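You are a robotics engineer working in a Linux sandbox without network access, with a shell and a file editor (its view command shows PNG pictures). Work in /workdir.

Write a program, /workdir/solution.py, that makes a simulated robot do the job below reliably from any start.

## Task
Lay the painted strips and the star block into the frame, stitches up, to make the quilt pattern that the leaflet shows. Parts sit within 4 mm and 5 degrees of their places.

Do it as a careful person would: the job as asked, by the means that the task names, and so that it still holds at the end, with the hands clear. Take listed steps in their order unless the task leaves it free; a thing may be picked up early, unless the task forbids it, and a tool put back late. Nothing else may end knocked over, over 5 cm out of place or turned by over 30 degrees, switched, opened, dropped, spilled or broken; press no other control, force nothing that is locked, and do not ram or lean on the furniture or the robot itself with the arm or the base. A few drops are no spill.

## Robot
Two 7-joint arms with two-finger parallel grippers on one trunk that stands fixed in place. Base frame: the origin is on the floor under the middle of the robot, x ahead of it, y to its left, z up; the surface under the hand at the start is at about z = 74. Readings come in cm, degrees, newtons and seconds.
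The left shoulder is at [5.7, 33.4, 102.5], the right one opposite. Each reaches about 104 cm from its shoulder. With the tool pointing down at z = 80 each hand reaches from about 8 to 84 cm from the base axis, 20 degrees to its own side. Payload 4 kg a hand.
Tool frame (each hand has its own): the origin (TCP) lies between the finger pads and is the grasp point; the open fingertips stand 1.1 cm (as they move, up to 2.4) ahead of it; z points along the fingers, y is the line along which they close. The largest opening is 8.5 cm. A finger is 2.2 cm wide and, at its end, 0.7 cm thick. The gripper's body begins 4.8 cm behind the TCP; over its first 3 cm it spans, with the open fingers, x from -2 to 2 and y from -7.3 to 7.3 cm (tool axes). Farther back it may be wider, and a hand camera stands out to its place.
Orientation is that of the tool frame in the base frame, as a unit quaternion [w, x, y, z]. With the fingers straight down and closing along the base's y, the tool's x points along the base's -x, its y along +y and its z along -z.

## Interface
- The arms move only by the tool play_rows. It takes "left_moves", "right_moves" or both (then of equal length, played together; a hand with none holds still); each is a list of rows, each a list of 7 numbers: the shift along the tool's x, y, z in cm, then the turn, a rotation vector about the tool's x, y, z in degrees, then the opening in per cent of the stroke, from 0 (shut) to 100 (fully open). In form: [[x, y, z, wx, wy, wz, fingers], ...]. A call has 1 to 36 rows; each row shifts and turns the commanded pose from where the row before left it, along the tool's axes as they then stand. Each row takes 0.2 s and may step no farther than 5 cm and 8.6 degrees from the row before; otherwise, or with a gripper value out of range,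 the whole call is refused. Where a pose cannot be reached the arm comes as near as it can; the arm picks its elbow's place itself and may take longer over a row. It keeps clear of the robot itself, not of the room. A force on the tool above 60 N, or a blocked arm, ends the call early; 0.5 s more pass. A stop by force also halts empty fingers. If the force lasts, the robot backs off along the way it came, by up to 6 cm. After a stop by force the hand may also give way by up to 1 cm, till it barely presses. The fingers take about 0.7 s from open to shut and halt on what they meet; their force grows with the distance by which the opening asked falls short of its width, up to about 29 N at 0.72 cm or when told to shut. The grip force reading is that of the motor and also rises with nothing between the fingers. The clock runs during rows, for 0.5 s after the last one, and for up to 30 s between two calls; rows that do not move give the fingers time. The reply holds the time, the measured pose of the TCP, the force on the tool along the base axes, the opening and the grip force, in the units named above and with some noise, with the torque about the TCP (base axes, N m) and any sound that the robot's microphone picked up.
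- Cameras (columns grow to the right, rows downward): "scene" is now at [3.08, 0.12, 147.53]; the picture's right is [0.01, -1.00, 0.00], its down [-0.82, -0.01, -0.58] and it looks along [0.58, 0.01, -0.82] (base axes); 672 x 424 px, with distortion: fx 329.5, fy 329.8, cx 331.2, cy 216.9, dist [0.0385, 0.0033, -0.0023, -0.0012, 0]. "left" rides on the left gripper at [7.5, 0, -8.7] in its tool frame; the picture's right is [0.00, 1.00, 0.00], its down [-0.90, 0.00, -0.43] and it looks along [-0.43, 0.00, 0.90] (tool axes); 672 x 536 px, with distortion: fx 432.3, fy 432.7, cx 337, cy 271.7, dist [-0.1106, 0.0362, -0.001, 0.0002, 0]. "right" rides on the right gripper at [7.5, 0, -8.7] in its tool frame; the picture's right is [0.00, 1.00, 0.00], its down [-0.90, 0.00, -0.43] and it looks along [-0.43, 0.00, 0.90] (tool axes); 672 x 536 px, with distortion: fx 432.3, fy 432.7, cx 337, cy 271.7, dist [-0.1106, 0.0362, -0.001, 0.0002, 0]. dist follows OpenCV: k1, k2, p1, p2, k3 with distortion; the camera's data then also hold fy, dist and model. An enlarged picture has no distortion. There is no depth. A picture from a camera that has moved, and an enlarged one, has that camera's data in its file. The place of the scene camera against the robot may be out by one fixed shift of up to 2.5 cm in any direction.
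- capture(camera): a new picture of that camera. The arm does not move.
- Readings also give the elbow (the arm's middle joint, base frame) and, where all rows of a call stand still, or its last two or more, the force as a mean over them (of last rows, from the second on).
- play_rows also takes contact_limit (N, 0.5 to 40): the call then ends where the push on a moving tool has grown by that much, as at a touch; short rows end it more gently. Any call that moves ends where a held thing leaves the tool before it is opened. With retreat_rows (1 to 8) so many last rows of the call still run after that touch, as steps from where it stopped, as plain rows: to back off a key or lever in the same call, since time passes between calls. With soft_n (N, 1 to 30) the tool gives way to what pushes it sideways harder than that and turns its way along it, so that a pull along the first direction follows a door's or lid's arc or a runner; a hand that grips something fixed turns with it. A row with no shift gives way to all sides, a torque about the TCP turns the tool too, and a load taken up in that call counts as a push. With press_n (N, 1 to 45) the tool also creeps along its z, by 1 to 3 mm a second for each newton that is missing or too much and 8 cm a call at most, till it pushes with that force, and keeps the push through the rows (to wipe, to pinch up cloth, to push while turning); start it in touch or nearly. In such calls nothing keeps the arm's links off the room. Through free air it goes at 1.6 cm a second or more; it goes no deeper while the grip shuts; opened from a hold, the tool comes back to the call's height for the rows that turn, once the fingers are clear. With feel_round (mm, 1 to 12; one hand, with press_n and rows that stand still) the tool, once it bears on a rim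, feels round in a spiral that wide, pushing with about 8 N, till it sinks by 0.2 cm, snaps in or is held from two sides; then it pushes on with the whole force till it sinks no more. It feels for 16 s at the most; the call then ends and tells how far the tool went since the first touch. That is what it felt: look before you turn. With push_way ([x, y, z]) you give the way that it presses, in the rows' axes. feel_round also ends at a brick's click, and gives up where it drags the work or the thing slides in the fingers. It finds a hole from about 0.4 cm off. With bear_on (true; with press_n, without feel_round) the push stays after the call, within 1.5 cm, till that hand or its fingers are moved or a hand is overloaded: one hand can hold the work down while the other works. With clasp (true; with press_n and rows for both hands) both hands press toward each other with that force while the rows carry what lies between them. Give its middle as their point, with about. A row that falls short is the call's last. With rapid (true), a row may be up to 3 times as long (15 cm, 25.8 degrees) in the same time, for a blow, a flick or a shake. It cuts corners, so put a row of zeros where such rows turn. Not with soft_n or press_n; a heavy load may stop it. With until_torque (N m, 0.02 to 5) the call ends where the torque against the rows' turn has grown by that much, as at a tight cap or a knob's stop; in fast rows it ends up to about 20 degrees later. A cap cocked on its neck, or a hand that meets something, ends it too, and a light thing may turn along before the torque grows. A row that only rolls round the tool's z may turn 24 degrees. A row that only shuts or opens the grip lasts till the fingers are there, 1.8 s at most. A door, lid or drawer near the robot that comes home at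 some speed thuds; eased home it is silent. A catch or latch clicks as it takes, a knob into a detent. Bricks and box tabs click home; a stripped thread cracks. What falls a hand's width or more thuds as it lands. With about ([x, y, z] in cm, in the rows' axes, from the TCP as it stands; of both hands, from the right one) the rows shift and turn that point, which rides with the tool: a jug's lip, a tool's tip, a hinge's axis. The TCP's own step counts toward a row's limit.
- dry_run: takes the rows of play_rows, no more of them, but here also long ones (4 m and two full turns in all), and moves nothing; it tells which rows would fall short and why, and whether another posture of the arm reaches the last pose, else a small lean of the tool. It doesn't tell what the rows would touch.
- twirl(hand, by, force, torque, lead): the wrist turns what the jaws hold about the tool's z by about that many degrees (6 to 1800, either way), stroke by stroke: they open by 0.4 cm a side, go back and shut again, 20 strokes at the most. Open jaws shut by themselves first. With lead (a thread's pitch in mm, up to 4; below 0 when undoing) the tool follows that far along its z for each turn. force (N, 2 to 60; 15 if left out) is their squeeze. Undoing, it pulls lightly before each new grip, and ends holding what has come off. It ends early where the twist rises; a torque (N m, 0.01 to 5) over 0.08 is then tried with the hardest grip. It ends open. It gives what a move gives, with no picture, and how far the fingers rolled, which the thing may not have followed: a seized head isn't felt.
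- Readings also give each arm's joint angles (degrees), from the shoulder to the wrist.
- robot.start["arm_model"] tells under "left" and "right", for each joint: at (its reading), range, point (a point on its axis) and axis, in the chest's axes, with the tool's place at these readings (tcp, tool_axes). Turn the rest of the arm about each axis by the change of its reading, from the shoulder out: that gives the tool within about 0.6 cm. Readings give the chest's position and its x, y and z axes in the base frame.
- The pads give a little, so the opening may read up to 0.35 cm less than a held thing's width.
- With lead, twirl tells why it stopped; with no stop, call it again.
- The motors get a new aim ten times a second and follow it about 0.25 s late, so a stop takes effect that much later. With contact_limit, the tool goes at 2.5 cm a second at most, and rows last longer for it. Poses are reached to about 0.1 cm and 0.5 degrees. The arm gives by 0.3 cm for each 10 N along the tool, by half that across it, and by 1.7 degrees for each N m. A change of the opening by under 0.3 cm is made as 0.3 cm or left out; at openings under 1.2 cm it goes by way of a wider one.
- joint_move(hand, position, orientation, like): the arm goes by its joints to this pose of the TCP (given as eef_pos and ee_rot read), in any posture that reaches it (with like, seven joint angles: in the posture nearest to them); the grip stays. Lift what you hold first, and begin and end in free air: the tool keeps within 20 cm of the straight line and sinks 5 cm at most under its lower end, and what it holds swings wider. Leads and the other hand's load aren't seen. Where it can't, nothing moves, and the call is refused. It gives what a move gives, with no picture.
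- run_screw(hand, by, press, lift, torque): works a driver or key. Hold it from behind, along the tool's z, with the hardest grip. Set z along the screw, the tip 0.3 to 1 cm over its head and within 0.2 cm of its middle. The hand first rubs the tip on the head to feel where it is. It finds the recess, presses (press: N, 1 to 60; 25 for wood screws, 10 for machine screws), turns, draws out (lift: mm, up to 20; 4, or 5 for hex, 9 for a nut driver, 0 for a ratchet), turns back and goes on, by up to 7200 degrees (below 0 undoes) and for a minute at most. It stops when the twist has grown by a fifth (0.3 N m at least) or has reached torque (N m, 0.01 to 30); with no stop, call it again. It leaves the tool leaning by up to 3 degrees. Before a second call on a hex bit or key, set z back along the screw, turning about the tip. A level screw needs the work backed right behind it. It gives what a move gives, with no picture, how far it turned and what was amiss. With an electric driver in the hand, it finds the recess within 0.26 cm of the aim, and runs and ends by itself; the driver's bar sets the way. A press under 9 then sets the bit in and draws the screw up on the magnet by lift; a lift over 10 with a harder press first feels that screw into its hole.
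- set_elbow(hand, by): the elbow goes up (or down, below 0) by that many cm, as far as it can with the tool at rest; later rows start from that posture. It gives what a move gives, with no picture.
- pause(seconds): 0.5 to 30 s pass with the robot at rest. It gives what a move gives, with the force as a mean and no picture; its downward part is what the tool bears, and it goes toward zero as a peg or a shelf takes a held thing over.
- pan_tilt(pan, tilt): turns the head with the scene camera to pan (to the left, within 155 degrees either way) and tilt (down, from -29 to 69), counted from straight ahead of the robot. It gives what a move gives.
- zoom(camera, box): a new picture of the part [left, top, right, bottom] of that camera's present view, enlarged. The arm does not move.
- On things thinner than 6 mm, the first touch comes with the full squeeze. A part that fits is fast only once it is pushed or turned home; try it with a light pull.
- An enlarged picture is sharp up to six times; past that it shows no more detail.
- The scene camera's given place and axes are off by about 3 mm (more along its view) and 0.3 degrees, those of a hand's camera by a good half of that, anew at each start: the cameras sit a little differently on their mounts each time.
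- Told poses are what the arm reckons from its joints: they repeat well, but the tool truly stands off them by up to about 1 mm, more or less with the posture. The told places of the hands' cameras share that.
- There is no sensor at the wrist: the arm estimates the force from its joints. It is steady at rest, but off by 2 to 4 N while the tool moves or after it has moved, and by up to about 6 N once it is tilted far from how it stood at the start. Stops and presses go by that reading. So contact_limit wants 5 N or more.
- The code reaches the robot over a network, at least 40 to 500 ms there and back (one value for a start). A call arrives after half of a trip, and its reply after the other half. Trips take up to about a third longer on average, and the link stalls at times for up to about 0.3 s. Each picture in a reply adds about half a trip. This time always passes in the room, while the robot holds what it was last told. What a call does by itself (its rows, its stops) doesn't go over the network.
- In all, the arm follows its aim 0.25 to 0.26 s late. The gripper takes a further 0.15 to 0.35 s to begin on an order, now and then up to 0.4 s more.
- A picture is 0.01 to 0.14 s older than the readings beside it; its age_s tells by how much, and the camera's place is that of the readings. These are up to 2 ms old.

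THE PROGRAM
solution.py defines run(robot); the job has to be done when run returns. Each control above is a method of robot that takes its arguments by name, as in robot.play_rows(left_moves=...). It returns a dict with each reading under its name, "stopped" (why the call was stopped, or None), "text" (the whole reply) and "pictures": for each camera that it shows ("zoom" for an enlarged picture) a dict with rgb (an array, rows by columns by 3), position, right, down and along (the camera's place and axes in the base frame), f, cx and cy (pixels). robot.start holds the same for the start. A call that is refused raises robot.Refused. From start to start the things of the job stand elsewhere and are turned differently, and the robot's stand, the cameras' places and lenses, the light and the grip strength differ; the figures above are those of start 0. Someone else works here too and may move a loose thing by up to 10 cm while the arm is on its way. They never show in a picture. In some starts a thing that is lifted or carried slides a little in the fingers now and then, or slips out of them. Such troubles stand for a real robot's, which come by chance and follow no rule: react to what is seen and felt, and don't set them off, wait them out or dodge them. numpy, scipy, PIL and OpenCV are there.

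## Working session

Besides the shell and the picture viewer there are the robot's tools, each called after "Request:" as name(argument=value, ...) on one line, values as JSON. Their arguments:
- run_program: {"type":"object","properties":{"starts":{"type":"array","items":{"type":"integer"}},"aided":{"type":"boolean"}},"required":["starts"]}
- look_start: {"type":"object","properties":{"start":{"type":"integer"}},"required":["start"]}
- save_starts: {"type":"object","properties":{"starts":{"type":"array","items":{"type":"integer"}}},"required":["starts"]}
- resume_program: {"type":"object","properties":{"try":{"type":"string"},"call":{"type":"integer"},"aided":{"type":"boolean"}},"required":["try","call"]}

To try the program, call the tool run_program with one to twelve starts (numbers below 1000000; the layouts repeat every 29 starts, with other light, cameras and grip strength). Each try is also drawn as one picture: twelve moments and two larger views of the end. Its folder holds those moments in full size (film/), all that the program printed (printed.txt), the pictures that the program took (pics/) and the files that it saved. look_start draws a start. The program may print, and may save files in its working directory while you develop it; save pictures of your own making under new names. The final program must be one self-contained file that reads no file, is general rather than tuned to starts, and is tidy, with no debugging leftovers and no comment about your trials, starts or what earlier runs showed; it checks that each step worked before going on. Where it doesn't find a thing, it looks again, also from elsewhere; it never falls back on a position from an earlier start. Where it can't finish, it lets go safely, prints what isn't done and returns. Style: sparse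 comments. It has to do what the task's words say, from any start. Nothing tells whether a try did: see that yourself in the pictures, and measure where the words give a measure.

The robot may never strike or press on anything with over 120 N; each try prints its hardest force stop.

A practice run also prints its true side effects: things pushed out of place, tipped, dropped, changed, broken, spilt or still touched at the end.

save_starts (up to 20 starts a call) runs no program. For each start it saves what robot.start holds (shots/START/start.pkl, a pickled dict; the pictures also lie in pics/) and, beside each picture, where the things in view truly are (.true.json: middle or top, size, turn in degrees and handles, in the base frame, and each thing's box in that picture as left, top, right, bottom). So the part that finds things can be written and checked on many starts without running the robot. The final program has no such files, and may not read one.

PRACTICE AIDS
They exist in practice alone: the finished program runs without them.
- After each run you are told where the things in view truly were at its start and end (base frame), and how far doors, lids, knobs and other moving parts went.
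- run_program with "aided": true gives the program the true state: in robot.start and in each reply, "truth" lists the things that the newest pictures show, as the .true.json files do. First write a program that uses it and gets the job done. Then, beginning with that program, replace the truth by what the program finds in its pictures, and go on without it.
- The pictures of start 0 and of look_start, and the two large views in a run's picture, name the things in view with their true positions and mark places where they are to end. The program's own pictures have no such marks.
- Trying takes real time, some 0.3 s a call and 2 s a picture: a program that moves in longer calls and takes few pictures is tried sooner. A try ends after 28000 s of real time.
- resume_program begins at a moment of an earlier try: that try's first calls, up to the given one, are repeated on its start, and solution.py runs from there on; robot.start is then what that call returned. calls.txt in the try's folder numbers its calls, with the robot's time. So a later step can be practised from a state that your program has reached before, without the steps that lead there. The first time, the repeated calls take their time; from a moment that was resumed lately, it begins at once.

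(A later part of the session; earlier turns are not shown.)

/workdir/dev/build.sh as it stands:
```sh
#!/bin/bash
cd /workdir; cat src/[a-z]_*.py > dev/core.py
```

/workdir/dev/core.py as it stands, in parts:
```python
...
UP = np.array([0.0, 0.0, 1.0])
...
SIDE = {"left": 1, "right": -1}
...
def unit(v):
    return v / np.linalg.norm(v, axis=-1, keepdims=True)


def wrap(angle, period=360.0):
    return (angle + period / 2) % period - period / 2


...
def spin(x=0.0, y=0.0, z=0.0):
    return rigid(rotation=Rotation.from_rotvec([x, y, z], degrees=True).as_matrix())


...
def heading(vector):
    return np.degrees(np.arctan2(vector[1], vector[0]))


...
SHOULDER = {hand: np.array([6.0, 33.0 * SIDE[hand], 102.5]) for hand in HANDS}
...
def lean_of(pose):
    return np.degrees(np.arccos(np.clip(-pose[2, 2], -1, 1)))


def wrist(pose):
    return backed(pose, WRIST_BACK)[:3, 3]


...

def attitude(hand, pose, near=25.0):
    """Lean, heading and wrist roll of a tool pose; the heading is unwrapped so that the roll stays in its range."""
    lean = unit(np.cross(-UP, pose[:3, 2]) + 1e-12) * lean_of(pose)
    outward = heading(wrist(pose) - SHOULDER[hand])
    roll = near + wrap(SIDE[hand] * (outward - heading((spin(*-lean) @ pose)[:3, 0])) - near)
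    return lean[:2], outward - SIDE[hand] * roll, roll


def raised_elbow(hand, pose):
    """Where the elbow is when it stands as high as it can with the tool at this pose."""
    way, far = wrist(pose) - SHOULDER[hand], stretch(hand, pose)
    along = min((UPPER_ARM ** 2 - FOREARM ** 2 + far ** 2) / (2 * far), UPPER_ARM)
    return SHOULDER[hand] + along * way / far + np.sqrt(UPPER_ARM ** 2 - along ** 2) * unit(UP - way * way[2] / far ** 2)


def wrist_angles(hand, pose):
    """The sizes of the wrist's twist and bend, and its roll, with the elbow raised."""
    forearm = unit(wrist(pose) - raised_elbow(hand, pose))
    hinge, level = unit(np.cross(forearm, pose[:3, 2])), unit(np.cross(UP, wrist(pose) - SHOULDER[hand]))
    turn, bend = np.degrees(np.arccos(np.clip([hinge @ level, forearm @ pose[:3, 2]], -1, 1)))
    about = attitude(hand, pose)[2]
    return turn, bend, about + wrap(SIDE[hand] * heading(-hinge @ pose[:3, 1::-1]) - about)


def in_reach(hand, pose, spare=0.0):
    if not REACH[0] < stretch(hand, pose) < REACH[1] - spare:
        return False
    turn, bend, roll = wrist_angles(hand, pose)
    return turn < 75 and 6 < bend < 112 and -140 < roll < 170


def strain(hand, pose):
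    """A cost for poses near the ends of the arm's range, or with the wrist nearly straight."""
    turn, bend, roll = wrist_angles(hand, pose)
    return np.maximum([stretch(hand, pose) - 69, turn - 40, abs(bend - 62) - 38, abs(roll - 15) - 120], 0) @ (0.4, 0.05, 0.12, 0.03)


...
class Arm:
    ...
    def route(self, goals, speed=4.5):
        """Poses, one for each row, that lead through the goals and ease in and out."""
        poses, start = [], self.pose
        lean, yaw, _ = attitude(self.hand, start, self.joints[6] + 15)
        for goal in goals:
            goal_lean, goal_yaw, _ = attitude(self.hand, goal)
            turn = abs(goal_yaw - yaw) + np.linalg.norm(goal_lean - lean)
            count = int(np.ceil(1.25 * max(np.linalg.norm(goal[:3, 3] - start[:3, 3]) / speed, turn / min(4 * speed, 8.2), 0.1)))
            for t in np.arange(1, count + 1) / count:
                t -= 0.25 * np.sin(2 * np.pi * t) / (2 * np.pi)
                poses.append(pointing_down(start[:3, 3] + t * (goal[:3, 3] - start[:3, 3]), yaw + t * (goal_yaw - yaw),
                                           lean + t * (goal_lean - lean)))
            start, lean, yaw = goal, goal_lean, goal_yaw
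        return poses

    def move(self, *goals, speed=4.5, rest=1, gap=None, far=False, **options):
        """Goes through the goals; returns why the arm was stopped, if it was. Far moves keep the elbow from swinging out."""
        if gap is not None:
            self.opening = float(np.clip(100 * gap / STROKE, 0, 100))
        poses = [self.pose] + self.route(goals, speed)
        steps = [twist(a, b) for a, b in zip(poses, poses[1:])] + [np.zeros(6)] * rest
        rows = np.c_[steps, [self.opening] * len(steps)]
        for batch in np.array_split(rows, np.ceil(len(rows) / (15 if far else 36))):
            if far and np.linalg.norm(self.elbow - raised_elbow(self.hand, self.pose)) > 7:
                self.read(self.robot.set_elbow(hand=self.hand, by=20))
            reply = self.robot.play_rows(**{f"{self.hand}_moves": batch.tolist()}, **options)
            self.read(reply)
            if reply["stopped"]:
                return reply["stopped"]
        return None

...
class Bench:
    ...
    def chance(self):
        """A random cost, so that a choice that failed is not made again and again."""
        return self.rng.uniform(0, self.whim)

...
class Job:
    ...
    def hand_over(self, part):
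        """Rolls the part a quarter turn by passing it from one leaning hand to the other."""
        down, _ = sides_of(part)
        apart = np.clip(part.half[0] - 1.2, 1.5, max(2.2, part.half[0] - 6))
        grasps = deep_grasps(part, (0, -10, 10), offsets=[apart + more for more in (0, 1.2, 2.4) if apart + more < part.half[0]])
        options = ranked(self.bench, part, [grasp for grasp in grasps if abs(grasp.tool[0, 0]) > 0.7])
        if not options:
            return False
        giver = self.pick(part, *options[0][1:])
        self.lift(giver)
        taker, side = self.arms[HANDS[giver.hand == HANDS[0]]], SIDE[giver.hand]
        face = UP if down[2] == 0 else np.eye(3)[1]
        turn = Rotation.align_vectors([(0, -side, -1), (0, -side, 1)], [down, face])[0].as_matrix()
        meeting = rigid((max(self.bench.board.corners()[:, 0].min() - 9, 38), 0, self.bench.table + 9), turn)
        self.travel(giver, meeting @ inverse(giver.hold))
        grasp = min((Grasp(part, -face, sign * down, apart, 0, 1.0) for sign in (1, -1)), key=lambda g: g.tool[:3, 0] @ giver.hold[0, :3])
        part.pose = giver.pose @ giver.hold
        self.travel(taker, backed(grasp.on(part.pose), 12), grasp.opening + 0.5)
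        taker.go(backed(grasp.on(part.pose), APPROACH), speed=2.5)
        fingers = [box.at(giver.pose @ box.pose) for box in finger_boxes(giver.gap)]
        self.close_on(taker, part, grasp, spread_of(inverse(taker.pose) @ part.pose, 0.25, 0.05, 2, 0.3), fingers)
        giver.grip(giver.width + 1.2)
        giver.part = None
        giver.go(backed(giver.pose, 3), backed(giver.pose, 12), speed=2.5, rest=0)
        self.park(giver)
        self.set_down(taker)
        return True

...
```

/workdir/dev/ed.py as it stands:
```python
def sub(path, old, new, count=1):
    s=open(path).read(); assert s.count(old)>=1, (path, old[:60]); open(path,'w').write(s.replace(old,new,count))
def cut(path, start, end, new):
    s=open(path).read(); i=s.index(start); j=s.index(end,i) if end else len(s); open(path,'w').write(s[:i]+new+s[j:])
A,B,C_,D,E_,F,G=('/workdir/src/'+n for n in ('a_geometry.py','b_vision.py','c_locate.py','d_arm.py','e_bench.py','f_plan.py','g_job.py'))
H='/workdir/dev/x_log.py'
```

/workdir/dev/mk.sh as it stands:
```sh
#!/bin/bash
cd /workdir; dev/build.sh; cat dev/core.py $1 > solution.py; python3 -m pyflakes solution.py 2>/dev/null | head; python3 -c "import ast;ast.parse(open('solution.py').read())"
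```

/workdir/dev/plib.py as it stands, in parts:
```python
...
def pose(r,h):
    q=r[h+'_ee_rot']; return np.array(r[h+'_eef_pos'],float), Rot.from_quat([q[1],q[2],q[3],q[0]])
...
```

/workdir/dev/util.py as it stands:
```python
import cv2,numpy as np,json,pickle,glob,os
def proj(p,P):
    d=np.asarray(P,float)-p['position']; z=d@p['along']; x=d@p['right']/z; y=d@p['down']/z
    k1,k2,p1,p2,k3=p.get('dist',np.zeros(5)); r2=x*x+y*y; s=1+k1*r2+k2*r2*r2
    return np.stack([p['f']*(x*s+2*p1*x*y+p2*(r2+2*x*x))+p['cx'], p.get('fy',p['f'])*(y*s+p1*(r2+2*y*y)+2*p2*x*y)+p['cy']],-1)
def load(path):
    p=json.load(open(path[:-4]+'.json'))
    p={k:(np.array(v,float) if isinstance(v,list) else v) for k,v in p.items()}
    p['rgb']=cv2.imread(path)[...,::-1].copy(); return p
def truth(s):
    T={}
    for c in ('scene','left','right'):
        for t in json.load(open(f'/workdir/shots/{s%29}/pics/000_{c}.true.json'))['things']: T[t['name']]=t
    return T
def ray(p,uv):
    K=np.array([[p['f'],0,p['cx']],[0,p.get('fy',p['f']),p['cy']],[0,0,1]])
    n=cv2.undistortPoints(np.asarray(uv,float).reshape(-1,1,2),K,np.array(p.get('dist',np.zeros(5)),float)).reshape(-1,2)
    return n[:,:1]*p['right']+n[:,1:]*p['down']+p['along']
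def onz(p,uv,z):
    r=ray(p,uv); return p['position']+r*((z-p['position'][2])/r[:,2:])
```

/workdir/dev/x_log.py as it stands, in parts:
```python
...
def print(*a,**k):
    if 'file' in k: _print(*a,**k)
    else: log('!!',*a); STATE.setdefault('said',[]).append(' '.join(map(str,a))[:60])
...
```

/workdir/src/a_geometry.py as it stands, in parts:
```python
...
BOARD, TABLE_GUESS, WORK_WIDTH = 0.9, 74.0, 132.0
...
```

```bash
cd /workdir/dev; cat > /tmp/e3.py <<'E'
from ed import *
cut(D,'def attitude(','def raised_elbow','')
cut(D,'def wrist_angles','def in_reach','''def wrist_angles(hand, pose, near=15.0):
    """The sizes of the wrist's twist and bend, and its roll, with the elbow raised."""
    forearm = unit(wrist(pose) - raised_elbow(hand, pose))
    hinge, level = unit(np.cross(forearm, pose[:3, 2])), unit(np.cross(UP, wrist(pose) - SHOULDER[hand]))
    turn, bend = np.degrees(np.arccos(np.clip([hinge @ level, forearm @ pose[:3, 2]], -1, 1)))
    return turn, bend, near + wrap(SIDE[hand] * heading(-hinge @ pose[:3, 1::-1]) - near)


def attitude(hand, pose, near=15.0):
    """Lean and heading of a tool pose; the heading is unwrapped so that the wrist's roll stays in its range."""
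    lean = unit(np.cross(-UP, pose[:3, 2]) + 1e-12) * lean_of(pose)
    about = heading(wrist(pose) - SHOULDER[hand]) - SIDE[hand] * wrist_angles(hand, pose, near)[2]
    return lean[:2], about + wrap(heading((spin(*-lean) @ pose)[:3, 0]) - about)


''')
sub(D,'lean, yaw, _ = attitude(self.hand, start, self.joints[6] + 15)','lean, yaw = attitude(self.hand, start, self.joints[6])')
sub(D,'goal_lean, goal_yaw, _ = attitude','goal_lean, goal_yaw = attitude')
sub(G,'.min() - 9, 38), 0, self.bench.table + 9)','.min() - 6, 42), 0, self.bench.table + 10)')
E
python3 - < /tmp/e3.py; ./build.sh; grep -n "attitude(" core.py;  export OMP_NUM_THREADS=1 OPENBLAS_NUM_THREADS=1; (timeout 550 python3 fake.py 0.35 $(seq 29 43) > /tmp/f1.txt 2>&1 &  timeout 550 python3 fake.py 0.35 $(seq 44 57) > /tmp/f2.txt 2>&1; wait); cat /tmp/f1.txt /tmp/f2.txt | cut -c1-100
```

```text
741:def attitude(hand, pose, near=15.0):
791:        lean, yaw = attitude(self.hand, start, self.joints[6])
793:            goal_lean, goal_yaw = attitude(self.hand, goal)
1223:        options, boxes, heading_now = [], self.obstacles(arm), attitude(arm.hand, arm.pose)[1]
1228:                effort = 0.4 * lean_of(pose) + 0.12 * abs(attitude(arm.hand, pose)[1] - heading_now) + 6 * strain(arm.hand, pose)
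29 laid 17 tHtHtHSSS t 1226 calls 558 elb 59 wall 8 inspect long teal strip slant [0.33, 0.33, 0.33]
30 laid 17 thStHtHtHtHtHtHT t 1420 calls 651 elb 69 wall 15 inspect long teal strip slant [0.19, 0.2
   unwind left 
31 laid 17  t 948 calls 438 elb 40 wall 19  slant [0.19, 0.33, 0.33] (10s)
32 laid 17 thStHtHtHtHtHTTT t 1424 calls 649 elb 69 wall 7 inspect long teal strip slant [0.29, 0.32
33 laid 17 tHtHStHtH t 1223 calls 559 elb 55 wall 18  slant [0.29, 0.33, 0.45] (12s)
34 laid 17 tHtHtHtHSStHT t 1382 calls 625 elb 63 wall 21 handle short blue strip slant [0.19, 0.19, 
35 laid 17 tHtHtHtHtHtHtHTT t 1523 calls 694 elb 71 wall 13 inspect long green strip slant [0.29, 0.
36 laid 17 tHtHT t 1085 calls 496 elb 49 wall 14 inspect short green strip slant [0.33, 0.33, 0.45] 
37 laid 17 tHtHthStHtHtHST t 1327 calls 611 elb 58 wall 15 inspect long teal strip slant [0.1, 0.32,
38 laid 17 SSthST t 1089 calls 500 elb 54 wall 4 inspect long teal strip slant [0.0, 0.1, 0.19] (11s
39 laid 17 tHtHthST t 1155 calls 530 elb 57 wall 14 handle long teal strip slant [0.19, 0.33, 0.45] 
40 laid 17 tHtHtHtHtHT t 1319 calls 606 elb 50 wall 5 handle long orange strip slant [0.1, 0.19, 0.1
41 laid 17 StHtHtHTS t 1262 calls 577 elb 65 wall 21 inspect short blue strip slant [0.19, 0.33, 0.3
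42 laid 17 SthStHStHtHtHtHStHT t 1519 calls 690 elb 66 wall 15 inspect short green strip slant [0.0,
43 laid 17 tHtHtHStHtH t 1273 calls 583 elb 52 wall 12 handle long green strip slant [0.19, 0.33, 0.
44 laid 17 tHtHtHtHtHtH t 1330 calls 599 elb 62 wall 14 inspect short blue strip slant [0.29, 0.33, 
45 laid 17 tHtHtHT t 1162 calls 534 elb 55 wall 17 inspect short blue strip slant [0.33, 0.33, 0.33]
46 laid 17 tHtHtHtHtHT t 1296 calls 588 elb 56 wall 12 handle long teal strip slant [0.19, 0.33, 0.4
47 laid 17 S t 950 calls 443 elb 38 wall 5 inspect long teal strip slant [0.0, 0.19, 0.33] (10s)
48 laid 17 tHtHtHT t 1195 calls 539 elb 54 wall 15 inspect long cream strip slant [0.19, 0.19, 0.29]
49 laid 17 tHtH t 1066 calls 487 elb 38 wall 18 handle long green strip slant [0.19, 0.19, 0.33] (11
50 laid 17 tHStHTtH t 1212 calls 555 elb 54 wall 13 inspect long teal strip slant [0.19, 0.29, 0.33]
51 laid 17 tHtHtHtHT t 1288 calls 585 elb 64 wall 11 handle long teal strip slant [0.19, 0.19, 0.33]
52 laid 17 tH t 1037 calls 478 elb 53 wall 15 inspect long orange strip slant [0.29, 0.33, 0.33] (10
53 laid 17 StHthStHtH t 1192 calls 544 elb 47 wall 17 inspect long orange strip slant [0.19, 0.19, 0
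54 laid 17 tHtHtHtHtH t 1261 calls 572 elb 59 wall 16 inspect long green strip slant [0.19, 0.33, 0.
55 laid 17 tHtHtHtHtH t 1287 calls 580 elb 53 wall 3 inspect long teal strip slant [0.19, 0.29, 0.33
56 laid 17 tHtHT t 1095 calls 504 elb 48 wall 18 handle short blue strip slant [0.19, 0.29, 0.33] (1
57 laid 17 tHtHtHtHT t 1277 calls 582 elb 60 wall 17 handle short orange strip slant [0.19, 0.29, 0.
```

```bash
cd /workdir/dev; python3 -c "
import pickle;F=pickle.load(open('frames.pkl','rb'));print(F[55%29],F[38%29],F[40%29])"; V=46 python3 fake.py 0.35 55 | cut -c1-220 | head -20;  V=46 python3 fake.py 0.35 40 | cut -c1-220 | head -20;  V=50 python3 fake.py 0.35 38 | cut -c1-220 | awk 'NR%3==0' | head -20
```

```text
(np.float64(58.20000000000033), np.float64(9.799999999999855)) (np.float64(62.800000000000395), np.float64(4.599999999999881)) (np.float64(63.0000000000004), np.float64(9.399999999999864))
320 inspect long teal strip [-33.2  34.3 -30.1  98.3  -6.5  51.2 117.4] [ 51.9 -32.2  89.9] [21.3 -2.9] [ 25.3 -46.4 137.4] [ 26.9 -37.9 138.7] [ 26.3  55.4 135. ]
320 inspect long teal strip [-33.6  36.  -31.6  97.5  -5.8  50.6 121.2] [ 52.6 -31.7  89.4] [22.2 -3.1] [ 26.  -47.1 136.7] [ 27.7 -38.  138.3] [ 27.5  55.2 140.3]
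320 inspect long teal strip [-34.1  37.7 -32.9  96.7  -5.1  50.1 124.9] [ 53.3 -31.3  88.9] [23.1 -3.2] [ 26.7 -47.8 136. ] [ 28.4 -38.1 137.8] [ 28.7  55.1 145.4]
320 inspect long teal strip [-34.5  39.2 -34.2  96.   -4.3  49.6 128.3] [ 53.9 -31.   88.4] [23.9 -3.3] [ 27.3 -48.4 135.3] [ 29.1 -38.3 137.3] [ 29.8  55.  150.2]
320 inspect long teal strip [-34.8  40.8 -35.4  95.2  -3.6  49.2 131.7] [ 54.5 -30.6  88. ] [24.7 -3.4] [ 28.  -49.1 134.6] [ 29.8 -38.4 136.8] [ 30.9  55.  154.9]
320 inspect long teal strip [-34.8  40.8 -35.4  95.2  -3.6  49.2 131.7] [ 54.5 -30.6  88. ] [24.7 -3.4] [ 28.  -49.1 134.6] [ 29.8 -38.4 136.8] [ 30.9  55.  154.9]
55 laid 17 tHtHtHtHtH t 1287 calls 580 elb 53 wall 3 inspect long teal strip slant [0.19, 0.29, 0.33] (12s)
421 handle long orange strip [-26.4  43.5 -48.5 107.1 -24.   33.7   8.9] [48.4 -7.4 91.4] [45.  0.] [ 31.3 -46.4 133.3] [ 28.9 -31.  137.8] [60.8 53.8 39.5]
421 handle long orange strip [-28.6  41.8 -49.  106.6 -23.9  36.7   8.9] [48.4 -8.7 92.8] [45.  0.] [ 29.9 -46.9 134.2] [ 27.9 -31.8 138.4] [58.5 55.9 38. ]
421 handle long orange strip [-30.3  40.6 -49.3 106.1 -23.8  39.1   8.9] [48.4 -9.8 93.8] [45.  0.] [ 28.9 -47.3 134.8] [ 27.2 -32.3 138.8] [56.9 57.5 36.9]
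40 laid 17 tHtHtHtHtHT t 1319 calls 606 elb 50 wall 5 handle long orange strip slant [0.1, 0.19, 0.19] (12s)
247 inspect long teal strip [-53.2  34.9 -48.1 104.7  -0.5  41.9 132.1] [ 52.  -35.8  91.8] [ 23.3 -13.3] [ 19.6 -52.4 137.3] [ 23.2 -39.6 140.3] [ 35.8  49.7 163.9]
38 laid 17 SSthST t 1089 calls 500 elb 54 wall 4 inspect long teal strip slant [0.0, 0.1, 0.19] (11s)
```

```bash
cd /workdir/dev; cat > /tmp/e4.py <<'E'
from ed import *
sub(D,'(15 if far else 36)','(11 if far else 36)')
sub(G,'''                effort = 0.4 * lean_of(pose) + 0.12 * abs(attitude(arm.hand, pose)[1] - heading_now) + 6 * strain(arm.hand, pose)
                options.append((3 * less + 2 * more + effort + 5 * self.bench.chance(), pose))''','''                effort = 0.4 * lean_of(pose) + 0.12 * abs(attitude(arm.hand, pose)[1] - heading_now) + 6 * strain(arm.hand, pose)
                aside = max(abs(wrist(pose)[1] - self.bench.frame[1, 3]) - WORK_WIDTH / 3, 0)
                options.append((3 * less + 2 * more + effort + 1.5 * aside + 5 * self.bench.chance(), pose))''')
E
python3 - < /tmp/e4.py; ./build.sh; python3 fake.py 0.35 55 38 40 47; cd ..; dev/mk.sh dev/x_log.py
```

```text
55 laid 17 tHtHtHtHtH t 1355 calls 684 elb 57 wall 6 inspect long teal strip slant [0.19, 0.29, 0.33] (12s)
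38 laid 17 SSthST t 1147 calls 590 elb 59 wall 8 inspect long teal strip slant [0.0, 0.1, 0.19] (11s)
40 laid 17 tHtHtHtHtHT t 1392 calls 705 elb 59 wall 9 handle long orange strip slant [0.1, 0.19, 0.19] (12s)
47 laid 17 S t 1001 calls 518 elb 43 wall 7 inspect long teal strip slant [0.0, 0.19, 0.33] (10s)
```

Request:
run_program(starts=[76,82,66,70,63,65,78,71,68,84])

```text
start 76: the program ran to its end; ended at 1588 s after 790 calls; force stops 0; side effects: none; picture: runs/014_start76/film.png
truly, at the start (base frame, cm): short white strip middle [51.6, 1.4, 75.7], turned 103.0 degrees; long white strip middle [84.6, -12.8, 76.6], turned 71.0 degrees; short brown strip middle [76.7, 38.5, 76.6], turned 2.0 degrees; short orange strip middle [52.7, -26.5, 75.8], turned 157.0 degrees; long brown strip middle [52.4, 6.5, 75.7], turned 9.0 degrees; long orange strip middle [81.4, -33.0, 76.2], turned -65.0 degrees; short teal strip middle [70.8, 18.3, 76.2], turned -90.0 degrees; short cream strip middle [55.1, -14.5, 75.8], turned 176.0 degrees; long teal strip middle [66.9, -41.3, 76.2], turned -98.0 degrees; long cream strip middle [70.8, 32.5, 75.9], turned -90.0 degrees; short green strip middle [76.4, -33.3, 75.9], turned -90.0 degrees; short yellow strip middle [63.6, 18.5, 75.5], turned -86.0 degrees; long green strip middle [59.6, -32.4, 75.9], turned -90.0 degrees; long yellow strip middle [83.8, 30.1, 75.5], turned -152.0 degrees; short blue strip middle [70.8, -31.5, 75.5], turned -90.0 degrees; long blue strip middle [54.1, 30.7, 75.2], turned 111.0 degrees
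truly, at the end (base frame, cm): short white strip middle [67.9, -3.3, 77.5], turned 0.0 degrees; long white strip middle [71.0, -1.4, 77.5], turned -90.0 degrees; short brown strip middle [68.9, 2.4, 77.5], turned 0.0 degrees; short orange strip middle [68.0, -5.1, 77.1], turned 0.0 degrees; long brown strip middle [65.3, -0.4, 77.5], turned -90.0 degrees; long orange strip middle [72.8, -1.4, 77.1], turned 90.0 degrees; short teal strip middle [69.0, 4.1, 77.1], turned 180.0 degrees; short cream strip middle [68.0, -6.9, 76.8], turned 180.0 degrees; long teal strip middle [63.5, -0.4, 77.1], turned -90.0 degrees; long cream strip middle [74.6, -1.4, 76.8], turned 90.0 degrees; short green strip middle [69.0, 5.9, 76.8], turned 180.0 degrees; short yellow strip middle [68.1, -8.6, 76.4], turned 0.0 degrees; long green strip middle [61.8, -0.4, 76.8], turned -90.0 degrees; long yellow strip middle [76.3, -1.3, 76.4], turned 90.0 degrees; short blue strip middle [69.0, 7.7, 76.4], turned 180.0 degrees; long blue strip middle [60.0, -0.4, 76.4], turned -90.0 degrees
laid 17 real 2161 cpu 73 ['the short green strip is not where it was.', 'All parts lie in the frame.']

start 82: the simulator could not run this start; take another

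start 66: the program ran to its end; ended at 1478 s after 767 calls; force stops 0; side effects: none; picture: runs/014_start66/film.png
truly, at the start (base frame, cm): short white strip middle [64.6, 13.1, 76.6], turned -34.0 degrees; long white strip middle [77.3, -30.0, 76.6], turned -112.0 degrees; short brown strip middle [75.3, 16.8, 76.6], turned -3.0 degrees; short orange strip middle [43.6, -2.1, 75.3], turned 70.0 degrees; long brown strip middle [36.6, 15.7, 75.7], turned 8.0 degrees; long orange strip middle [73.9, -18.3, 76.2], turned 24.0 degrees; short teal strip middle [66.4, 24.0, 76.2], turned -96.0 degrees; short cream strip middle [52.1, -23.4, 75.9], turned 171.0 degrees; long teal strip middle [60.2, -34.2, 76.2], turned -90.0 degrees; long cream strip middle [80.2, 31.0, 75.9], turned 82.0 degrees; short green strip middle [76.3, -42.1, 75.8], turned -36.0 degrees; short yellow strip middle [60.2, 31.6, 75.5], turned -90.0 degrees; long green strip middle [40.6, -36.1, 75.0], turned 93.0 degrees; long yellow strip middle [71.4, 30.7, 75.5], turned -90.0 degrees; short blue strip middle [65.7, -37.5, 75.5], turned 77.0 degrees; long blue strip middle [53.9, 19.9, 75.5], turned 168.0 degrees
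truly, at the end (base frame, cm): short white strip middle [63.1, -3.3, 77.5], turned 0.0 degrees; long white strip middle [66.1, -1.2, 77.5], turned -90.0 degrees; short brown strip middle [64.0, 2.5, 77.5], turned 0.0 degrees; short orange strip middle [63.3, -5.0, 77.1], turned 0.0 degrees; long brown strip middle [60.3, -0.6, 77.5], turned -90.0 degrees; long orange strip middle [67.8, -1.2, 77.1], turned 90.0 degrees; short teal strip middle [63.9, 4.2, 77.1], turned -180.0 degrees; short cream strip middle [63.3, -6.8, 76.8], turned 0.0 degrees; long teal strip middle [58.6, -0.4, 77.1], turned -90.0 degrees; long cream strip middle [69.6, -1.3, 76.8], turned -90.0 degrees; short green strip middle [63.9, 6.0, 76.8], turned 0.0 degrees; short yellow strip middle [63.1, -8.6, 76.4], turned -180.0 degrees; long green strip middle [56.8, -0.5, 76.8], turned 90.0 degrees; long yellow strip middle [71.4, -1.2, 76.4], turned 90.0 degrees; short blue strip middle [64.0, 7.8, 76.4], turned 0.0 degrees; long blue strip middle [55.0, -0.4, 76.4], turned 90.0 degrees
laid 17 real 2034 cpu 73 ['All parts lie in the frame.']

start 70: the program ran to its end; ended at 2011 s after 1045 calls; force stops 0; side effects: none; picture: runs/014_start70/film.png
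truly, at the start (base frame, cm): short white strip middle [57.5, 29.1, 76.6], turned 170.0 degrees; long white strip middle [65.8, -17.3, 76.6], turned -90.0 degrees; short brown strip middle [72.0, 20.4, 76.6], turned 22.0 degrees; short orange strip middle [53.9, -22.4, 76.2], turned -178.0 degrees; long brown strip middle [44.7, 7.2, 75.7], turned -57.0 degrees; long orange strip middle [71.4, -19.1, 76.2], turned -90.0 degrees; short teal strip middle [70.4, 31.4, 76.2], turned -17.0 degrees; short cream strip middle [48.5, -35.2, 74.9], turned 86.0 degrees; long teal strip middle [44.8, -22.6, 75.3], turned -124.0 degrees; long cream strip middle [81.0, 27.5, 75.9], turned -106.0 degrees; short green strip middle [79.5, -34.8, 75.9], turned -167.0 degrees; short yellow strip middle [48.0, 19.3, 75.2], turned 60.0 degrees; long green strip middle [58.7, -39.0, 75.9], turned 55.0 degrees; long yellow strip middle [73.5, 38.3, 75.5], turned -6.0 degrees; short blue strip middle [65.8, -31.5, 75.5], turned -90.0 degrees; long blue strip middle [53.6, 35.1, 75.5], turned -165.0 degrees
truly, at the end (base frame, cm): short white strip middle [63.0, -3.2, 77.5], turned -180.0 degrees; long white strip middle [65.7, -1.3, 77.5], turned -89.0 degrees; short brown strip middle [63.9, 2.5, 77.5], turned 0.0 degrees; short orange strip middle [62.9, -5.0, 77.1], turned -180.0 degrees; long brown strip middle [60.1, -0.3, 77.5], turned -90.0 degrees; long orange strip middle [67.5, -1.3, 77.1], turned -90.0 degrees; short teal strip middle [63.8, 4.3, 77.1], turned -180.0 degrees; short cream strip middle [62.9, -6.8, 76.8], turned 0.0 degrees; long teal strip middle [58.3, -0.3, 77.1], turned -90.0 degrees; long cream strip middle [69.3, -1.2, 76.8], turned 90.0 degrees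; short green strip middle [63.8, 6.0, 76.8], turned -180.0 degrees; short yellow strip middle [62.9, -8.5, 76.4], turned -180.0 degrees; long green strip middle [56.6, -0.4, 76.8], turned 90.0 degrees; long yellow strip middle [71.1, -1.2, 76.4], turned 90.0 degrees; short blue strip middle [63.8, 7.8, 76.4], turned -180.0 degrees; long blue strip middle [54.8, -0.4, 76.4], turned 90.0 degrees
laid 17 real 2554 cpu 78 ['the star block does not go in.', 'the short white strip is not in its place.', 'All parts lie in the frame.']

start 63: the program ran to its end; ended at 2311 s after 1031 calls; force stops 0; side effects: none; picture: runs/014_start63/film.png
truly, at the start (base frame, cm): short white strip middle [61.3, 24.6, 76.6], turned 75.0 degrees; long white strip middle [82.9, -29.5, 76.6], turned -122.0 degrees; short brown strip middle [80.0, 2.2, 76.6], turned -104.0 degrees; short orange strip middle [56.4, -18.0, 76.2], turned 28.0 degrees; long brown strip middle [58.2, 15.9, 76.6], turned 118.0 degrees; long orange strip middle [77.7, -25.7, 76.2], turned -96.0 degrees; short teal strip middle [65.8, 21.5, 76.2], turned 91.0 degrees; short cream strip middle [43.1, -8.3, 75.0], turned 60.0 degrees; long teal strip middle [40.3, -29.4, 75.3], turned 118.0 degrees; long cream strip middle [76.4, 30.2, 75.9], turned -75.0 degrees; short green strip middle [74.8, -42.5, 75.8], turned -70.0 degrees; short yellow strip middle [43.5, 20.9, 74.6], turned 98.0 degrees; long green strip middle [47.7, -37.9, 75.6], turned -171.0 degrees; long yellow strip middle [71.4, 30.7, 75.5], turned -90.0 degrees; short blue strip middle [67.0, -38.5, 75.5], turned -85.0 degrees; long blue strip middle [62.6, 36.4, 75.5], turned 128.0 degrees
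truly, at the end (base frame, cm): short white strip middle [62.8, -3.3, 77.5], turned 0.0 degrees; long white strip middle [65.7, -1.3, 77.5], turned -90.0 degrees; short brown strip middle [63.7, 2.5, 77.5], turned -180.0 degrees; short orange strip middle [63.2, -5.1, 77.1], turned 0.0 degrees; long brown strip middle [60.1, -0.6, 77.5], turned -90.0 degrees; long orange strip middle [67.6, -1.2, 77.1], turned -90.0 degrees; short teal strip middle [63.8, 4.2, 77.1], turned 0.0 degrees; short cream strip middle [62.9, -6.8, 76.8], turned 0.0 degrees; long teal strip middle [58.3, -0.4, 77.1], turned 90.0 degrees; long cream strip middle [69.4, -1.2, 76.8], turned 90.0 degrees; short green strip middle [63.8, 6.0, 76.8], turned 0.0 degrees; short yellow strip middle [62.9, -8.6, 76.4], turned 0.0 degrees; long green strip middle [56.6, -0.4, 76.8], turned -90.0 degrees; long yellow strip middle [71.1, -1.2, 76.4], turned 90.0 degrees; short blue strip middle [63.9, 7.7, 76.4], turned -180.0 degrees; long blue strip middle [54.8, -0.4, 76.4], turned -90.0 degrees
laid 17 real 2667 cpu 79 ['the long orange strip is not in its place.', 'the long orange strip is not in its place.', 'All parts lie in the frame.']

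start 65: the simulator could not run this start; take another

start 78: the program ran to its end; ended at 2859 s after 1398 calls; force stops 0; side effects: none; picture: runs/014_start78/film.png
truly, at the start (base frame, cm): short white strip middle [45.5, 9.4, 75.7], turned 165.0 degrees; long white strip middle [65.5, -14.1, 76.6], turned -6.0 degrees; short brown strip middle [78.6, 33.6, 76.6], turned 100.0 degrees; short orange strip middle [50.4, -19.1, 76.1], turned 179.0 degrees; long brown strip middle [61.7, 35.6, 76.6], turned 59.0 degrees; long orange strip middle [71.4, -19.1, 76.2], turned -90.0 degrees; short teal strip middle [71.6, 24.5, 76.2], turned 23.0 degrees; short cream strip middle [41.6, -0.9, 75.0], turned -49.0 degrees; long teal strip middle [52.4, -30.4, 76.2], turned 10.0 degrees; long cream strip middle [71.4, 38.6, 75.9], turned -63.0 degrees; short green strip middle [79.9, -32.4, 75.9], turned -111.0 degrees; short yellow strip middle [35.9, 16.6, 74.6], turned 96.0 degrees; long green strip middle [53.7, -25.2, 75.9], turned 7.0 degrees; long yellow strip middle [79.4, 11.0, 75.5], turned -92.0 degrees; short blue strip middle [68.7, -33.6, 75.5], turned -54.0 degrees; long blue strip middle [54.6, 29.8, 75.5], turned -90.0 degrees
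truly, at the end (base frame, cm): short white strip middle [62.9, -3.1, 77.5], turned -180.0 degrees; long white strip middle [65.8, -1.1, 77.5], turned -90.0 degrees; short brown strip middle [63.9, 2.6, 77.5], turned 0.0 degrees; short orange strip middle [62.9, -4.9, 77.1], turned -180.0 degrees; long brown strip middle [60.1, -0.2, 77.5], turned -90.0 degrees; long orange strip middle [67.6, -1.2, 77.1], turned 90.0 degrees; short teal strip middle [63.8, 4.4, 77.1], turned 0.0 degrees; short cream strip middle [63.0, -6.7, 76.8], turned -180.0 degrees; long teal strip middle [58.3, -0.2, 77.1], turned 90.0 degrees; long cream strip middle [69.3, -1.1, 76.8], turned 90.0 degrees; short green strip middle [63.8, 6.1, 76.8], turned -180.0 degrees; short yellow strip middle [62.9, -8.4, 76.4], turned 0.0 degrees; long green strip middle [56.6, -0.2, 76.8], turned 90.0 degrees; long yellow strip middle [71.1, -1.1, 76.4], turned 90.0 degrees; short blue strip middle [63.8, 7.9, 76.4], turned -180.0 degrees; long blue strip middle [54.8, -0.2, 76.4], turned 90.0 degrees
laid 17 real 3165 cpu 100 ['the right arm stopped in row 5 (right hand): the he', 'the right arm stopped in row 5 (right hand): the he', 'the right arm stopped in row 6 (right hand): the he', 'the right arm stopped in row 5 (right hand): the he', 'the fingers missed the long orange strip.']

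start 71: the program ran to its end; ended at 555 s after 299 calls; force stops 0; side effects: none; picture: runs/014_start71/film.png
truly, at the start (base frame, cm): short white strip middle [49.2, 14.4, 75.7], turned 78.0 degrees; long white strip middle [79.8, -7.9, 76.6], turned 7.0 degrees; short brown strip middle [65.8, 32.2, 76.6], turned -64.0 degrees; short orange strip middle [44.6, -21.9, 75.3], turned -37.0 degrees; long brown strip middle [58.0, 25.5, 76.6], turned 89.0 degrees; long orange strip middle [72.8, -14.4, 76.2], turned -152.0 degrees; short teal strip middle [65.6, 21.5, 76.2], turned -123.0 degrees; short cream strip middle [60.2, -15.0, 75.9], turned -90.0 degrees; long teal strip middle [54.2, -12.5, 76.2], turned 102.0 degrees; long cream strip middle [78.8, 19.8, 75.9], turned -98.0 degrees; short green strip middle [74.3, -36.8, 75.8], turned -26.0 degrees; short yellow strip middle [49.2, 30.2, 74.9], turned 95.0 degrees; long green strip middle [43.9, 3.0, 75.0], turned 61.0 degrees; long yellow strip middle [72.6, 39.4, 75.5], turned -171.0 degrees; short blue strip middle [64.6, -22.8, 75.5], turned -99.0 degrees; long blue strip middle [57.8, 41.8, 75.5], turned -93.0 degrees
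truly, at the end (base frame, cm): short white strip middle [49.2, 14.4, 75.7], turned 78.0 degrees; long white strip middle [79.8, -7.9, 76.6], turned 7.0 degrees; short brown strip middle [65.8, 32.2, 76.6], turned -64.0 degrees; short orange strip middle [44.6, -21.9, 75.3], turned -37.0 degrees; long brown strip middle [58.0, 25.5, 76.6], turned 89.0 degrees; long orange strip middle [72.8, -14.4, 76.2], turned -152.0 degrees; short teal strip middle [65.6, 21.5, 76.2], turned -123.0 degrees; short cream strip middle [60.2, -15.0, 75.9], turned -90.0 degrees; long teal strip middle [54.2, -12.5, 76.2], turned 102.0 degrees; long cream strip middle [78.8, 19.8, 75.9], turned -98.0 degrees; short green strip middle [74.3, -36.8, 75.8], turned -25.0 degrees; short yellow strip middle [49.2, 30.2, 74.9], turned 95.0 degrees; long green strip middle [43.9, 3.0, 75.0], turned 61.0 degrees; long yellow strip middle [72.6, 39.4, 75.5], turned -171.0 degrees; short blue strip middle [64.6, -22.8, 75.5], turned -99.0 degrees; long blue strip middle [55.3, 4.6, 76.4], turned 90.0 degrees
laid 0 real 1049 cpu 84 ['the fingers missed the long blue strip.', 'the fingers missed the long blue strip.', 'the fingers missed the long blue strip.', 'the fingers missed the long blue strip.', 'the fingers missed the long blue strip.']

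start 68: the program ran to its end; ended at 1908 s after 1006 calls; force stops 0; side effects: none; picture: runs/014_start68/film.png
truly, at the start (base frame, cm): short white strip middle [45.7, 23.5, 75.7], turned -139.0 degrees; long white strip middle [82.1, -1.5, 76.6], turned 82.0 degrees; short brown strip middle [73.7, 27.5, 76.6], turned -85.0 degrees; short orange strip middle [43.0, 1.0, 75.3], turned 53.0 degrees; long brown strip middle [36.1, 26.6, 75.7], turned -172.0 degrees; long orange strip middle [63.9, -31.2, 76.2], turned 152.0 degrees; short teal strip middle [81.4, 32.0, 76.2], turned -72.0 degrees; short cream strip middle [60.2, -15.0, 75.9], turned -90.0 degrees; long teal strip middle [49.3, -35.7, 76.0], turned 44.0 degrees; long cream strip middle [77.4, 17.3, 75.9], turned -91.0 degrees; short green strip middle [76.8, -38.5, 74.9], turned -173.0 degrees; short yellow strip middle [60.2, 36.6, 75.5], turned -90.0 degrees; long green strip middle [50.8, -24.3, 75.9], turned -152.0 degrees; long yellow strip middle [69.0, 40.1, 75.5], turned 52.0 degrees; short blue strip middle [78.9, -26.2, 75.5], turned 4.0 degrees; long blue strip middle [58.7, 24.0, 75.5], turned -18.0 degrees
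truly, at the end (base frame, cm): short white strip middle [63.0, 1.9, 77.5], turned 180.0 degrees; long white strip middle [66.0, 3.9, 77.5], turned -90.0 degrees; short brown strip middle [63.8, 7.6, 77.5], turned -180.0 degrees; short orange strip middle [63.0, 0.1, 77.1], turned 0.0 degrees; long brown strip middle [60.2, 4.6, 77.5], turned 90.0 degrees; long orange strip middle [67.7, 3.9, 77.1], turned 90.0 degrees; short teal strip middle [63.8, 9.4, 77.1], turned 0.0 degrees; short cream strip middle [63.2, -1.7, 76.8], turned -180.0 degrees; long teal strip middle [58.5, 4.7, 77.1], turned 90.0 degrees; long cream strip middle [69.5, 3.8, 76.8], turned -90.0 degrees; short green strip middle [63.9, 11.1, 76.8], turned -180.0 degrees; short yellow strip middle [63.1, -3.4, 76.4], turned -180.0 degrees; long green strip middle [56.7, 4.7, 76.8], turned 90.0 degrees; long yellow strip middle [71.3, 3.8, 76.4], turned -90.0 degrees; short blue strip middle [63.9, 12.9, 76.4], turned 0.0 degrees; long blue strip middle [55.0, 4.7, 76.4], turned -90.0 degrees
solution.py:1653: UserWarning: Gimbal lock detected. Setting third angle to zero since it is not possible to uniquely determine all angles.
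  if after: after(r,*a,**k)
laid 17 real 2404 cpu 82 ['the right arm stopped in row 5 (right hand): the he', 'the right arm stopped in row 5 (right hand): the he', 'the right arm stopped in row 5 (right hand): the he', 'the right arm stopped in row 4 (right hand): the he', 'All parts lie in the frame.']

start 84: the simulator could not run this start; take another
```

```bash
cd /workdir/runs; ls -d 014*; cut -c1-220 014_start71/log.txt | head -60
```

```text
014_start63
014_start65
014_start66
014_start68
014_start70
014_start71
014_start76
014_start78
014_start82
014_start84
  29    54 frame left [63.13  4.52 77.1   0.   -0.    0.11] [-0.03  0.21 -0.7  -0.08 -0.    0.  ]
  65   111 frame right [63.04  4.62 75.78  0.    0.    0.01] [0.06 0.01 0.01 0.01 0.02 0.01]
  80   130 standing [([102.0, 6.0, 91.0], [6.0, 21.0, 22.0]), ([63.0, 63.0, 76.0], [9.0, 10.0, 6.0])] missing []
  80   130 advance long blue strip
  90   162   inspected [57.75 42.19 76.19  0.    0.   86.96] (0.89, True)
  90   162 pick long blue strip left G[  0.     0.     2.38 180.     0.     0.  ]
  99   178 !! Setback: the fingers missed the long blue strip.
  99   178 recover
 100   180 advance long blue strip
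 107   192   inspected [57.78 41.51 76.19  0.    0.   86.67] (0.87, True)
 107   192 pick long blue strip left G[ -1.07   0.     2.38 180.     0.     0.  ]
 114   205 !! Setback: the fingers missed the long blue strip.
 114   205 recover
 115   207 advance long blue strip
 124   223   inspected [57.79 41.57 76.19  0.    0.   86.71] (0.83, True)
 124   223 pick long blue strip left G[  1.07   0.     2.38 180.     0.     0.  ]
 135   245 !! Setback: the fingers missed the long blue strip.
 135   245 recover
 136   247 survey_again
 162   283 advance long blue strip
 170   309   inspected [57.83 42.1  76.19  0.    0.   86.71] (0.9, True)
 170   309 pick long blue strip left G[ -1.07   0.     2.38 180.     0.     0.  ]
 178   325 !! Setback: the fingers missed the long blue strip.
 178   325 recover
 179   327 advance long blue strip
 188   342   inspected [57.81 41.77 76.19  0.    0.   86.69] (0.83, True)
 188   342 pick long blue strip left G[  0.     0.     2.38 180.     0.     0.  ]
 199   365 !! Setback: the fingers missed the long blue strip.
 199   365 recover
 200   366 advance long blue strip
 207   378   inspected [57.88 41.49 76.19  0.    0.   86.63] (0.9, True)
 207   378 pick long blue strip left G[ -3.21   0.     2.38 180.     0.     0.  ]
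 213   388 !! Setback: the fingers missed the long blue strip.
 213   388 recover
 214   390 survey_again
 241   427 advance long blue strip
 249   454   inspected [57.79 42.08 75.92 -0.46  0.07 86.97] (0.85, True)
 249   454 pick long blue strip left G[  0.86   0.     2.4  180.    -5.     0.  ]
 256   466   closed gap 1.76 fit 0.91 [-0.28 -0.3   0.    0.01 -0.01 -0.07] 0.81 hold [ -0.97   0.     2.4  180.    -5.     0.  ]
 265   483   hold 1.00  F [1.9, -1.7, 0.0]
 268   490   slid [1. 0.] [-0.25  0.36  0.53] -> [ 0.16  0.23  0.42  0.17  2.24 -0.13] stop F [1.2, -2.4, -2.4]
 270   492   hold 0.24 MOVED [0.01 0.12] -1.2 F [-0.4, -1.7, -1.1]
 270   492 !! Setback: the long blue strip has slipped.
 270   492 recover
 272   495 advance long blue strip
 272   495 hunt long blue strip
 286   522   inspected [55.26  4.56 77.09  0.    0.   90.23] (0.91, True)
 286   522 pick long blue strip left G[  0.     0.     2.38 180.     0.     0.  ]
 296   549 !! Setback: the fingers missed the long blue strip.
 296   549 recover
 299   555 !! Not done: long blue strip, short blue strip, long yellow strip, short yellow strip, long green strip, short green strip, long cream strip, short cream strip, long teal strip, short teal strip, long orange s
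```

```bash
cd /workdir/runs; for r in 76 66 70 63 78 68; do echo == $r; grep -E '!!|STOP|UNWIND|entered False|confirm False|SOUND|hunt|set_aside|hand_over|survey_again' 014_start$r/log.txt | grep -v 'Setback: the right arm stopped' | cut -c1-150; done
```

```text
== 76
 291   563 !! Setback: the short green strip is not where it was.
 650  1294 set_aside long white strip
 766  1536    STOP stopped in row 12 (right hand): the force on the tool changed by as much as was asked; the [-1.3, -0.2, 1.6] [-3.4, 1.3, 0.3]
 767  1536   entered False [ 0.21  0.42  1.81 -0.17  0.66 -0.1 ] rise 0.27 top 1.84
 790  1588 !! All parts lie in the frame.
== 66
 282   518   confirm False short blue strip [0.27 0.3 ] [-0.08  0.02 -0.2 ] fit 0.97 mark None
 337   627 set_aside long cream strip
 767  1478 !! All parts lie in the frame.
== 70
 173   305 set_aside long yellow strip
 352   642 set_aside long cream strip
 419   775 hand_over short cream strip
 530   986 set_aside short teal strip
 824  1556    STOP stopped in row 15 (right hand): the force on the tool changed by as much as was asked; the [0.1, 1.0, -0.2] [-2.7, -2.7, -0.3]
 825  1556   entered False [ 0.28  0.44  0.98  0.24  0.49 -0.14] rise 0.19 top 1.00
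 834  1580    STOP stopped in row 7 (right hand): the force on the tool changed by as much as was asked; the  [0.0, 0.9, -0.2] [0.5, -0.1, 2.0]
 835  1580   entered False [ 0.57 -0.58  3.37 -0.37  0.   -0.22] rise 0.19 top 3.38
 844  1603    STOP stopped in row 7 (right hand): the force on the tool changed by as much as was asked; the  [0.0, 0.7, 0.1] [0.4, 0.0, -0.4]
 845  1603   entered False [-0.69  0.87  3.42  0.55  0.11 -0.09] rise 0.19 top 3.44
 854  1628    STOP stopped in row 15 (right hand): the force on the tool changed by as much as was asked; the [-0.1, 0.4, 0.4] [1.3, 1.7, -1.5]
 855  1628   entered False [-0.4  -0.17  1.31  0.54 -0.56  0.07] rise 0.19 top 1.35
 856  1631 !! Setback: the star block does not go in.
 903  1725   confirm False short white strip [0.21 0.33] [-0.09  0.01  0.21] fit 0.62 mark 0.27
 914  1748   confirm False short white strip [0.05 0.22] [-0.1  -0.21 -0.03] fit 0.52 mark 0.07
 914  1748 !! Setback: the short white strip is not in its place.
 928  1772 set_aside star block
 949  1814 set_aside short white strip
 999  1913   confirm False long white strip [0.06 0.08] [-0.04  0.06 -0.06] fit 0.38 mark None
1045  2010 !! All parts lie in the frame.
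== 63
 537  1191    STOP stopped in row 18 (right hand): the force on the tool changed by as much as was asked; the [0.1, 0.3, -0.5] [-1.1, -1.2, -0.3]
 538  1191   entered False [ 0.33  0.45  1.25  0.23  0.23 -0.05] rise 0.07 top 1.27
 558  1237   confirm False long orange strip [0.17 0.19] [0.01 0.04 0.05] fit 0.3 mark None
 563  1248   confirm False long orange strip [0.26 0.54] [0.02 0.08 0.24] fit 0.31 mark None
 563  1248 !! Setback: the long orange strip is not in its place.
 577  1278 set_aside short orange strip
 598  1325 set_aside long orange strip
 676  1496    STOP stopped in row 21 (right hand): the force on the tool changed by as much as was asked; the [0.1, 0.4, 0.2] [-3.3, -1.5, -0.5]
 677  1496   entered False [ 0.3   0.4   0.61 -0.02  0.38 -0.07] rise 0.03 top 0.64
 696  1541   confirm False long orange strip [0.08 0.58] [ 0.05 -0.37 -0.08] fit 0.92 mark 0.0
 701  1552   confirm False long orange strip [0.18 1.21] [-0.01  0.02  0.11] fit 0.23 mark None
 701  1552 !! Setback: the long orange strip is not in its place.
 716  1585 set_aside short orange strip
 737  1631 set_aside long orange strip
 869  1925 set_aside short brown strip
1031  2310 !! All parts lie in the frame.
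== 78
 176   347 set_aside long yellow strip
 219   430   entered False [-0.07 -0.35  0.31  0.24 -0.82 -0.06] rise 0.03 top 0.43
 448   897    STOP stopped in row 5 (right hand): the held thing left the tool; the commanded pose is now the [-0.4, 1.3, -1.9] [-0.5, 2.1, -1.4]
 449   898 hunt long teal strip
 467   929    STOP stopped in row 5 (right hand): the held thing left the tool; the commanded pose is now the [0.3, 2.5, -2.3] [-0.1, 0.4, -2.4]
 468   931 hunt long teal strip
 562  1119    STOP stopped in row 6 (right hand): the held thing left the tool; the commanded pose is now the [0.8, 1.4, -2.6] [-0.3, -0.7, -1.8]
 563  1120 hunt long orange strip
 576  1144 hand_over long orange strip
 586  1167    STOP stopped in row 5 (right hand): the held thing left the tool; the commanded pose is now the [0.5, 0.8, -2.5] [-0.4, 1.3, -1.2]
 587  1168 hunt long orange strip
 615  1225 hand_over long orange strip
 615  1225 set_aside long orange strip
 624  1247 !! Setback: the fingers missed the long orange strip.
 625  1248 survey_again
 694  1384 hand_over long orange strip
 694  1384 set_aside long orange strip
 701  1397 set_aside long white strip 1
 724  1442 hand_over long orange strip
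 991  2004   confirm False short white strip [0.22 0.07] [ 0.05 -0.16  0.21] fit 0.51 mark 0.0
 998  2018   confirm False short white strip [0.02 0.03] [ 0.   -0.29 -0.02] fit 0.39 mark None
 998  2018 !! Setback: the short white strip is not in its place.
1009  2042 set_aside short white strip
1056  2142   confirm False short white strip [0.23 0.08] [ 0.08 -0.16  0.23] fit 0.53 mark 0.04
1061  2153   confirm False short white strip [0.01 0.29] [ 0.03 -0.29  0.  ] fit 0.42 mark 0.08
1061  2153 !! Setback: the short white strip is not in its place.
1069  2169 set_aside short white strip
1145  2329   confirm False short brown strip [0.24 0.41] [-0.06 -0.01  0.24] fit 0.43 mark 0.06
1150  2339   confirm False short brown strip [0.26 0.38] [-0.18 -0.    0.24] fit 0.32 mark None
1150  2339 !! Setback: the short brown strip is not in its place.
1165  2370 set_aside star block
1190  2420 set_aside short white strip
1218  2480 set_aside long white strip
1240  2523 set_aside short brown strip
1398  2859 !! All parts lie in the frame.
== 68
 251   444    STOP stopped in row 5 (right hand): the held thing left the tool; the commanded pose is now the [0.9, 0.0, -0.2] [1.6, 1.3, 0.7]
 252   446 hunt long green strip
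 264   466 hand_over long green strip
 346   630 hand_over short green strip
 346   630 set_aside short green strip
 353   642    STOP stopped in row 5 (right hand): the held thing left the tool; the commanded pose is now the [1.8, 0.7, 0.0] [0.8, -0.3, 1.1]
 355   645 hunt short green strip
 366   663 hand_over short green strip
 366   663 set_aside short green strip
 386   700 hand_over short green strip
 778  1463 set_aside long white strip
 878  1653    STOP stopped in row 5 (right hand): the held thing left the tool; the commanded pose is now the [1.1, 0.4, -0.3] [0.5, -0.2, 2.3]
 879  1654 hunt star block
 932  1759    STOP stopped in row 4 (right hand): the held thing left the tool; the commanded pose is now the [1.2, 0.2, 1.1] [-0.4, -1.1, 2.4]
 933  1761 hunt star block
1006  1908 !! All parts lie in the frame.
```

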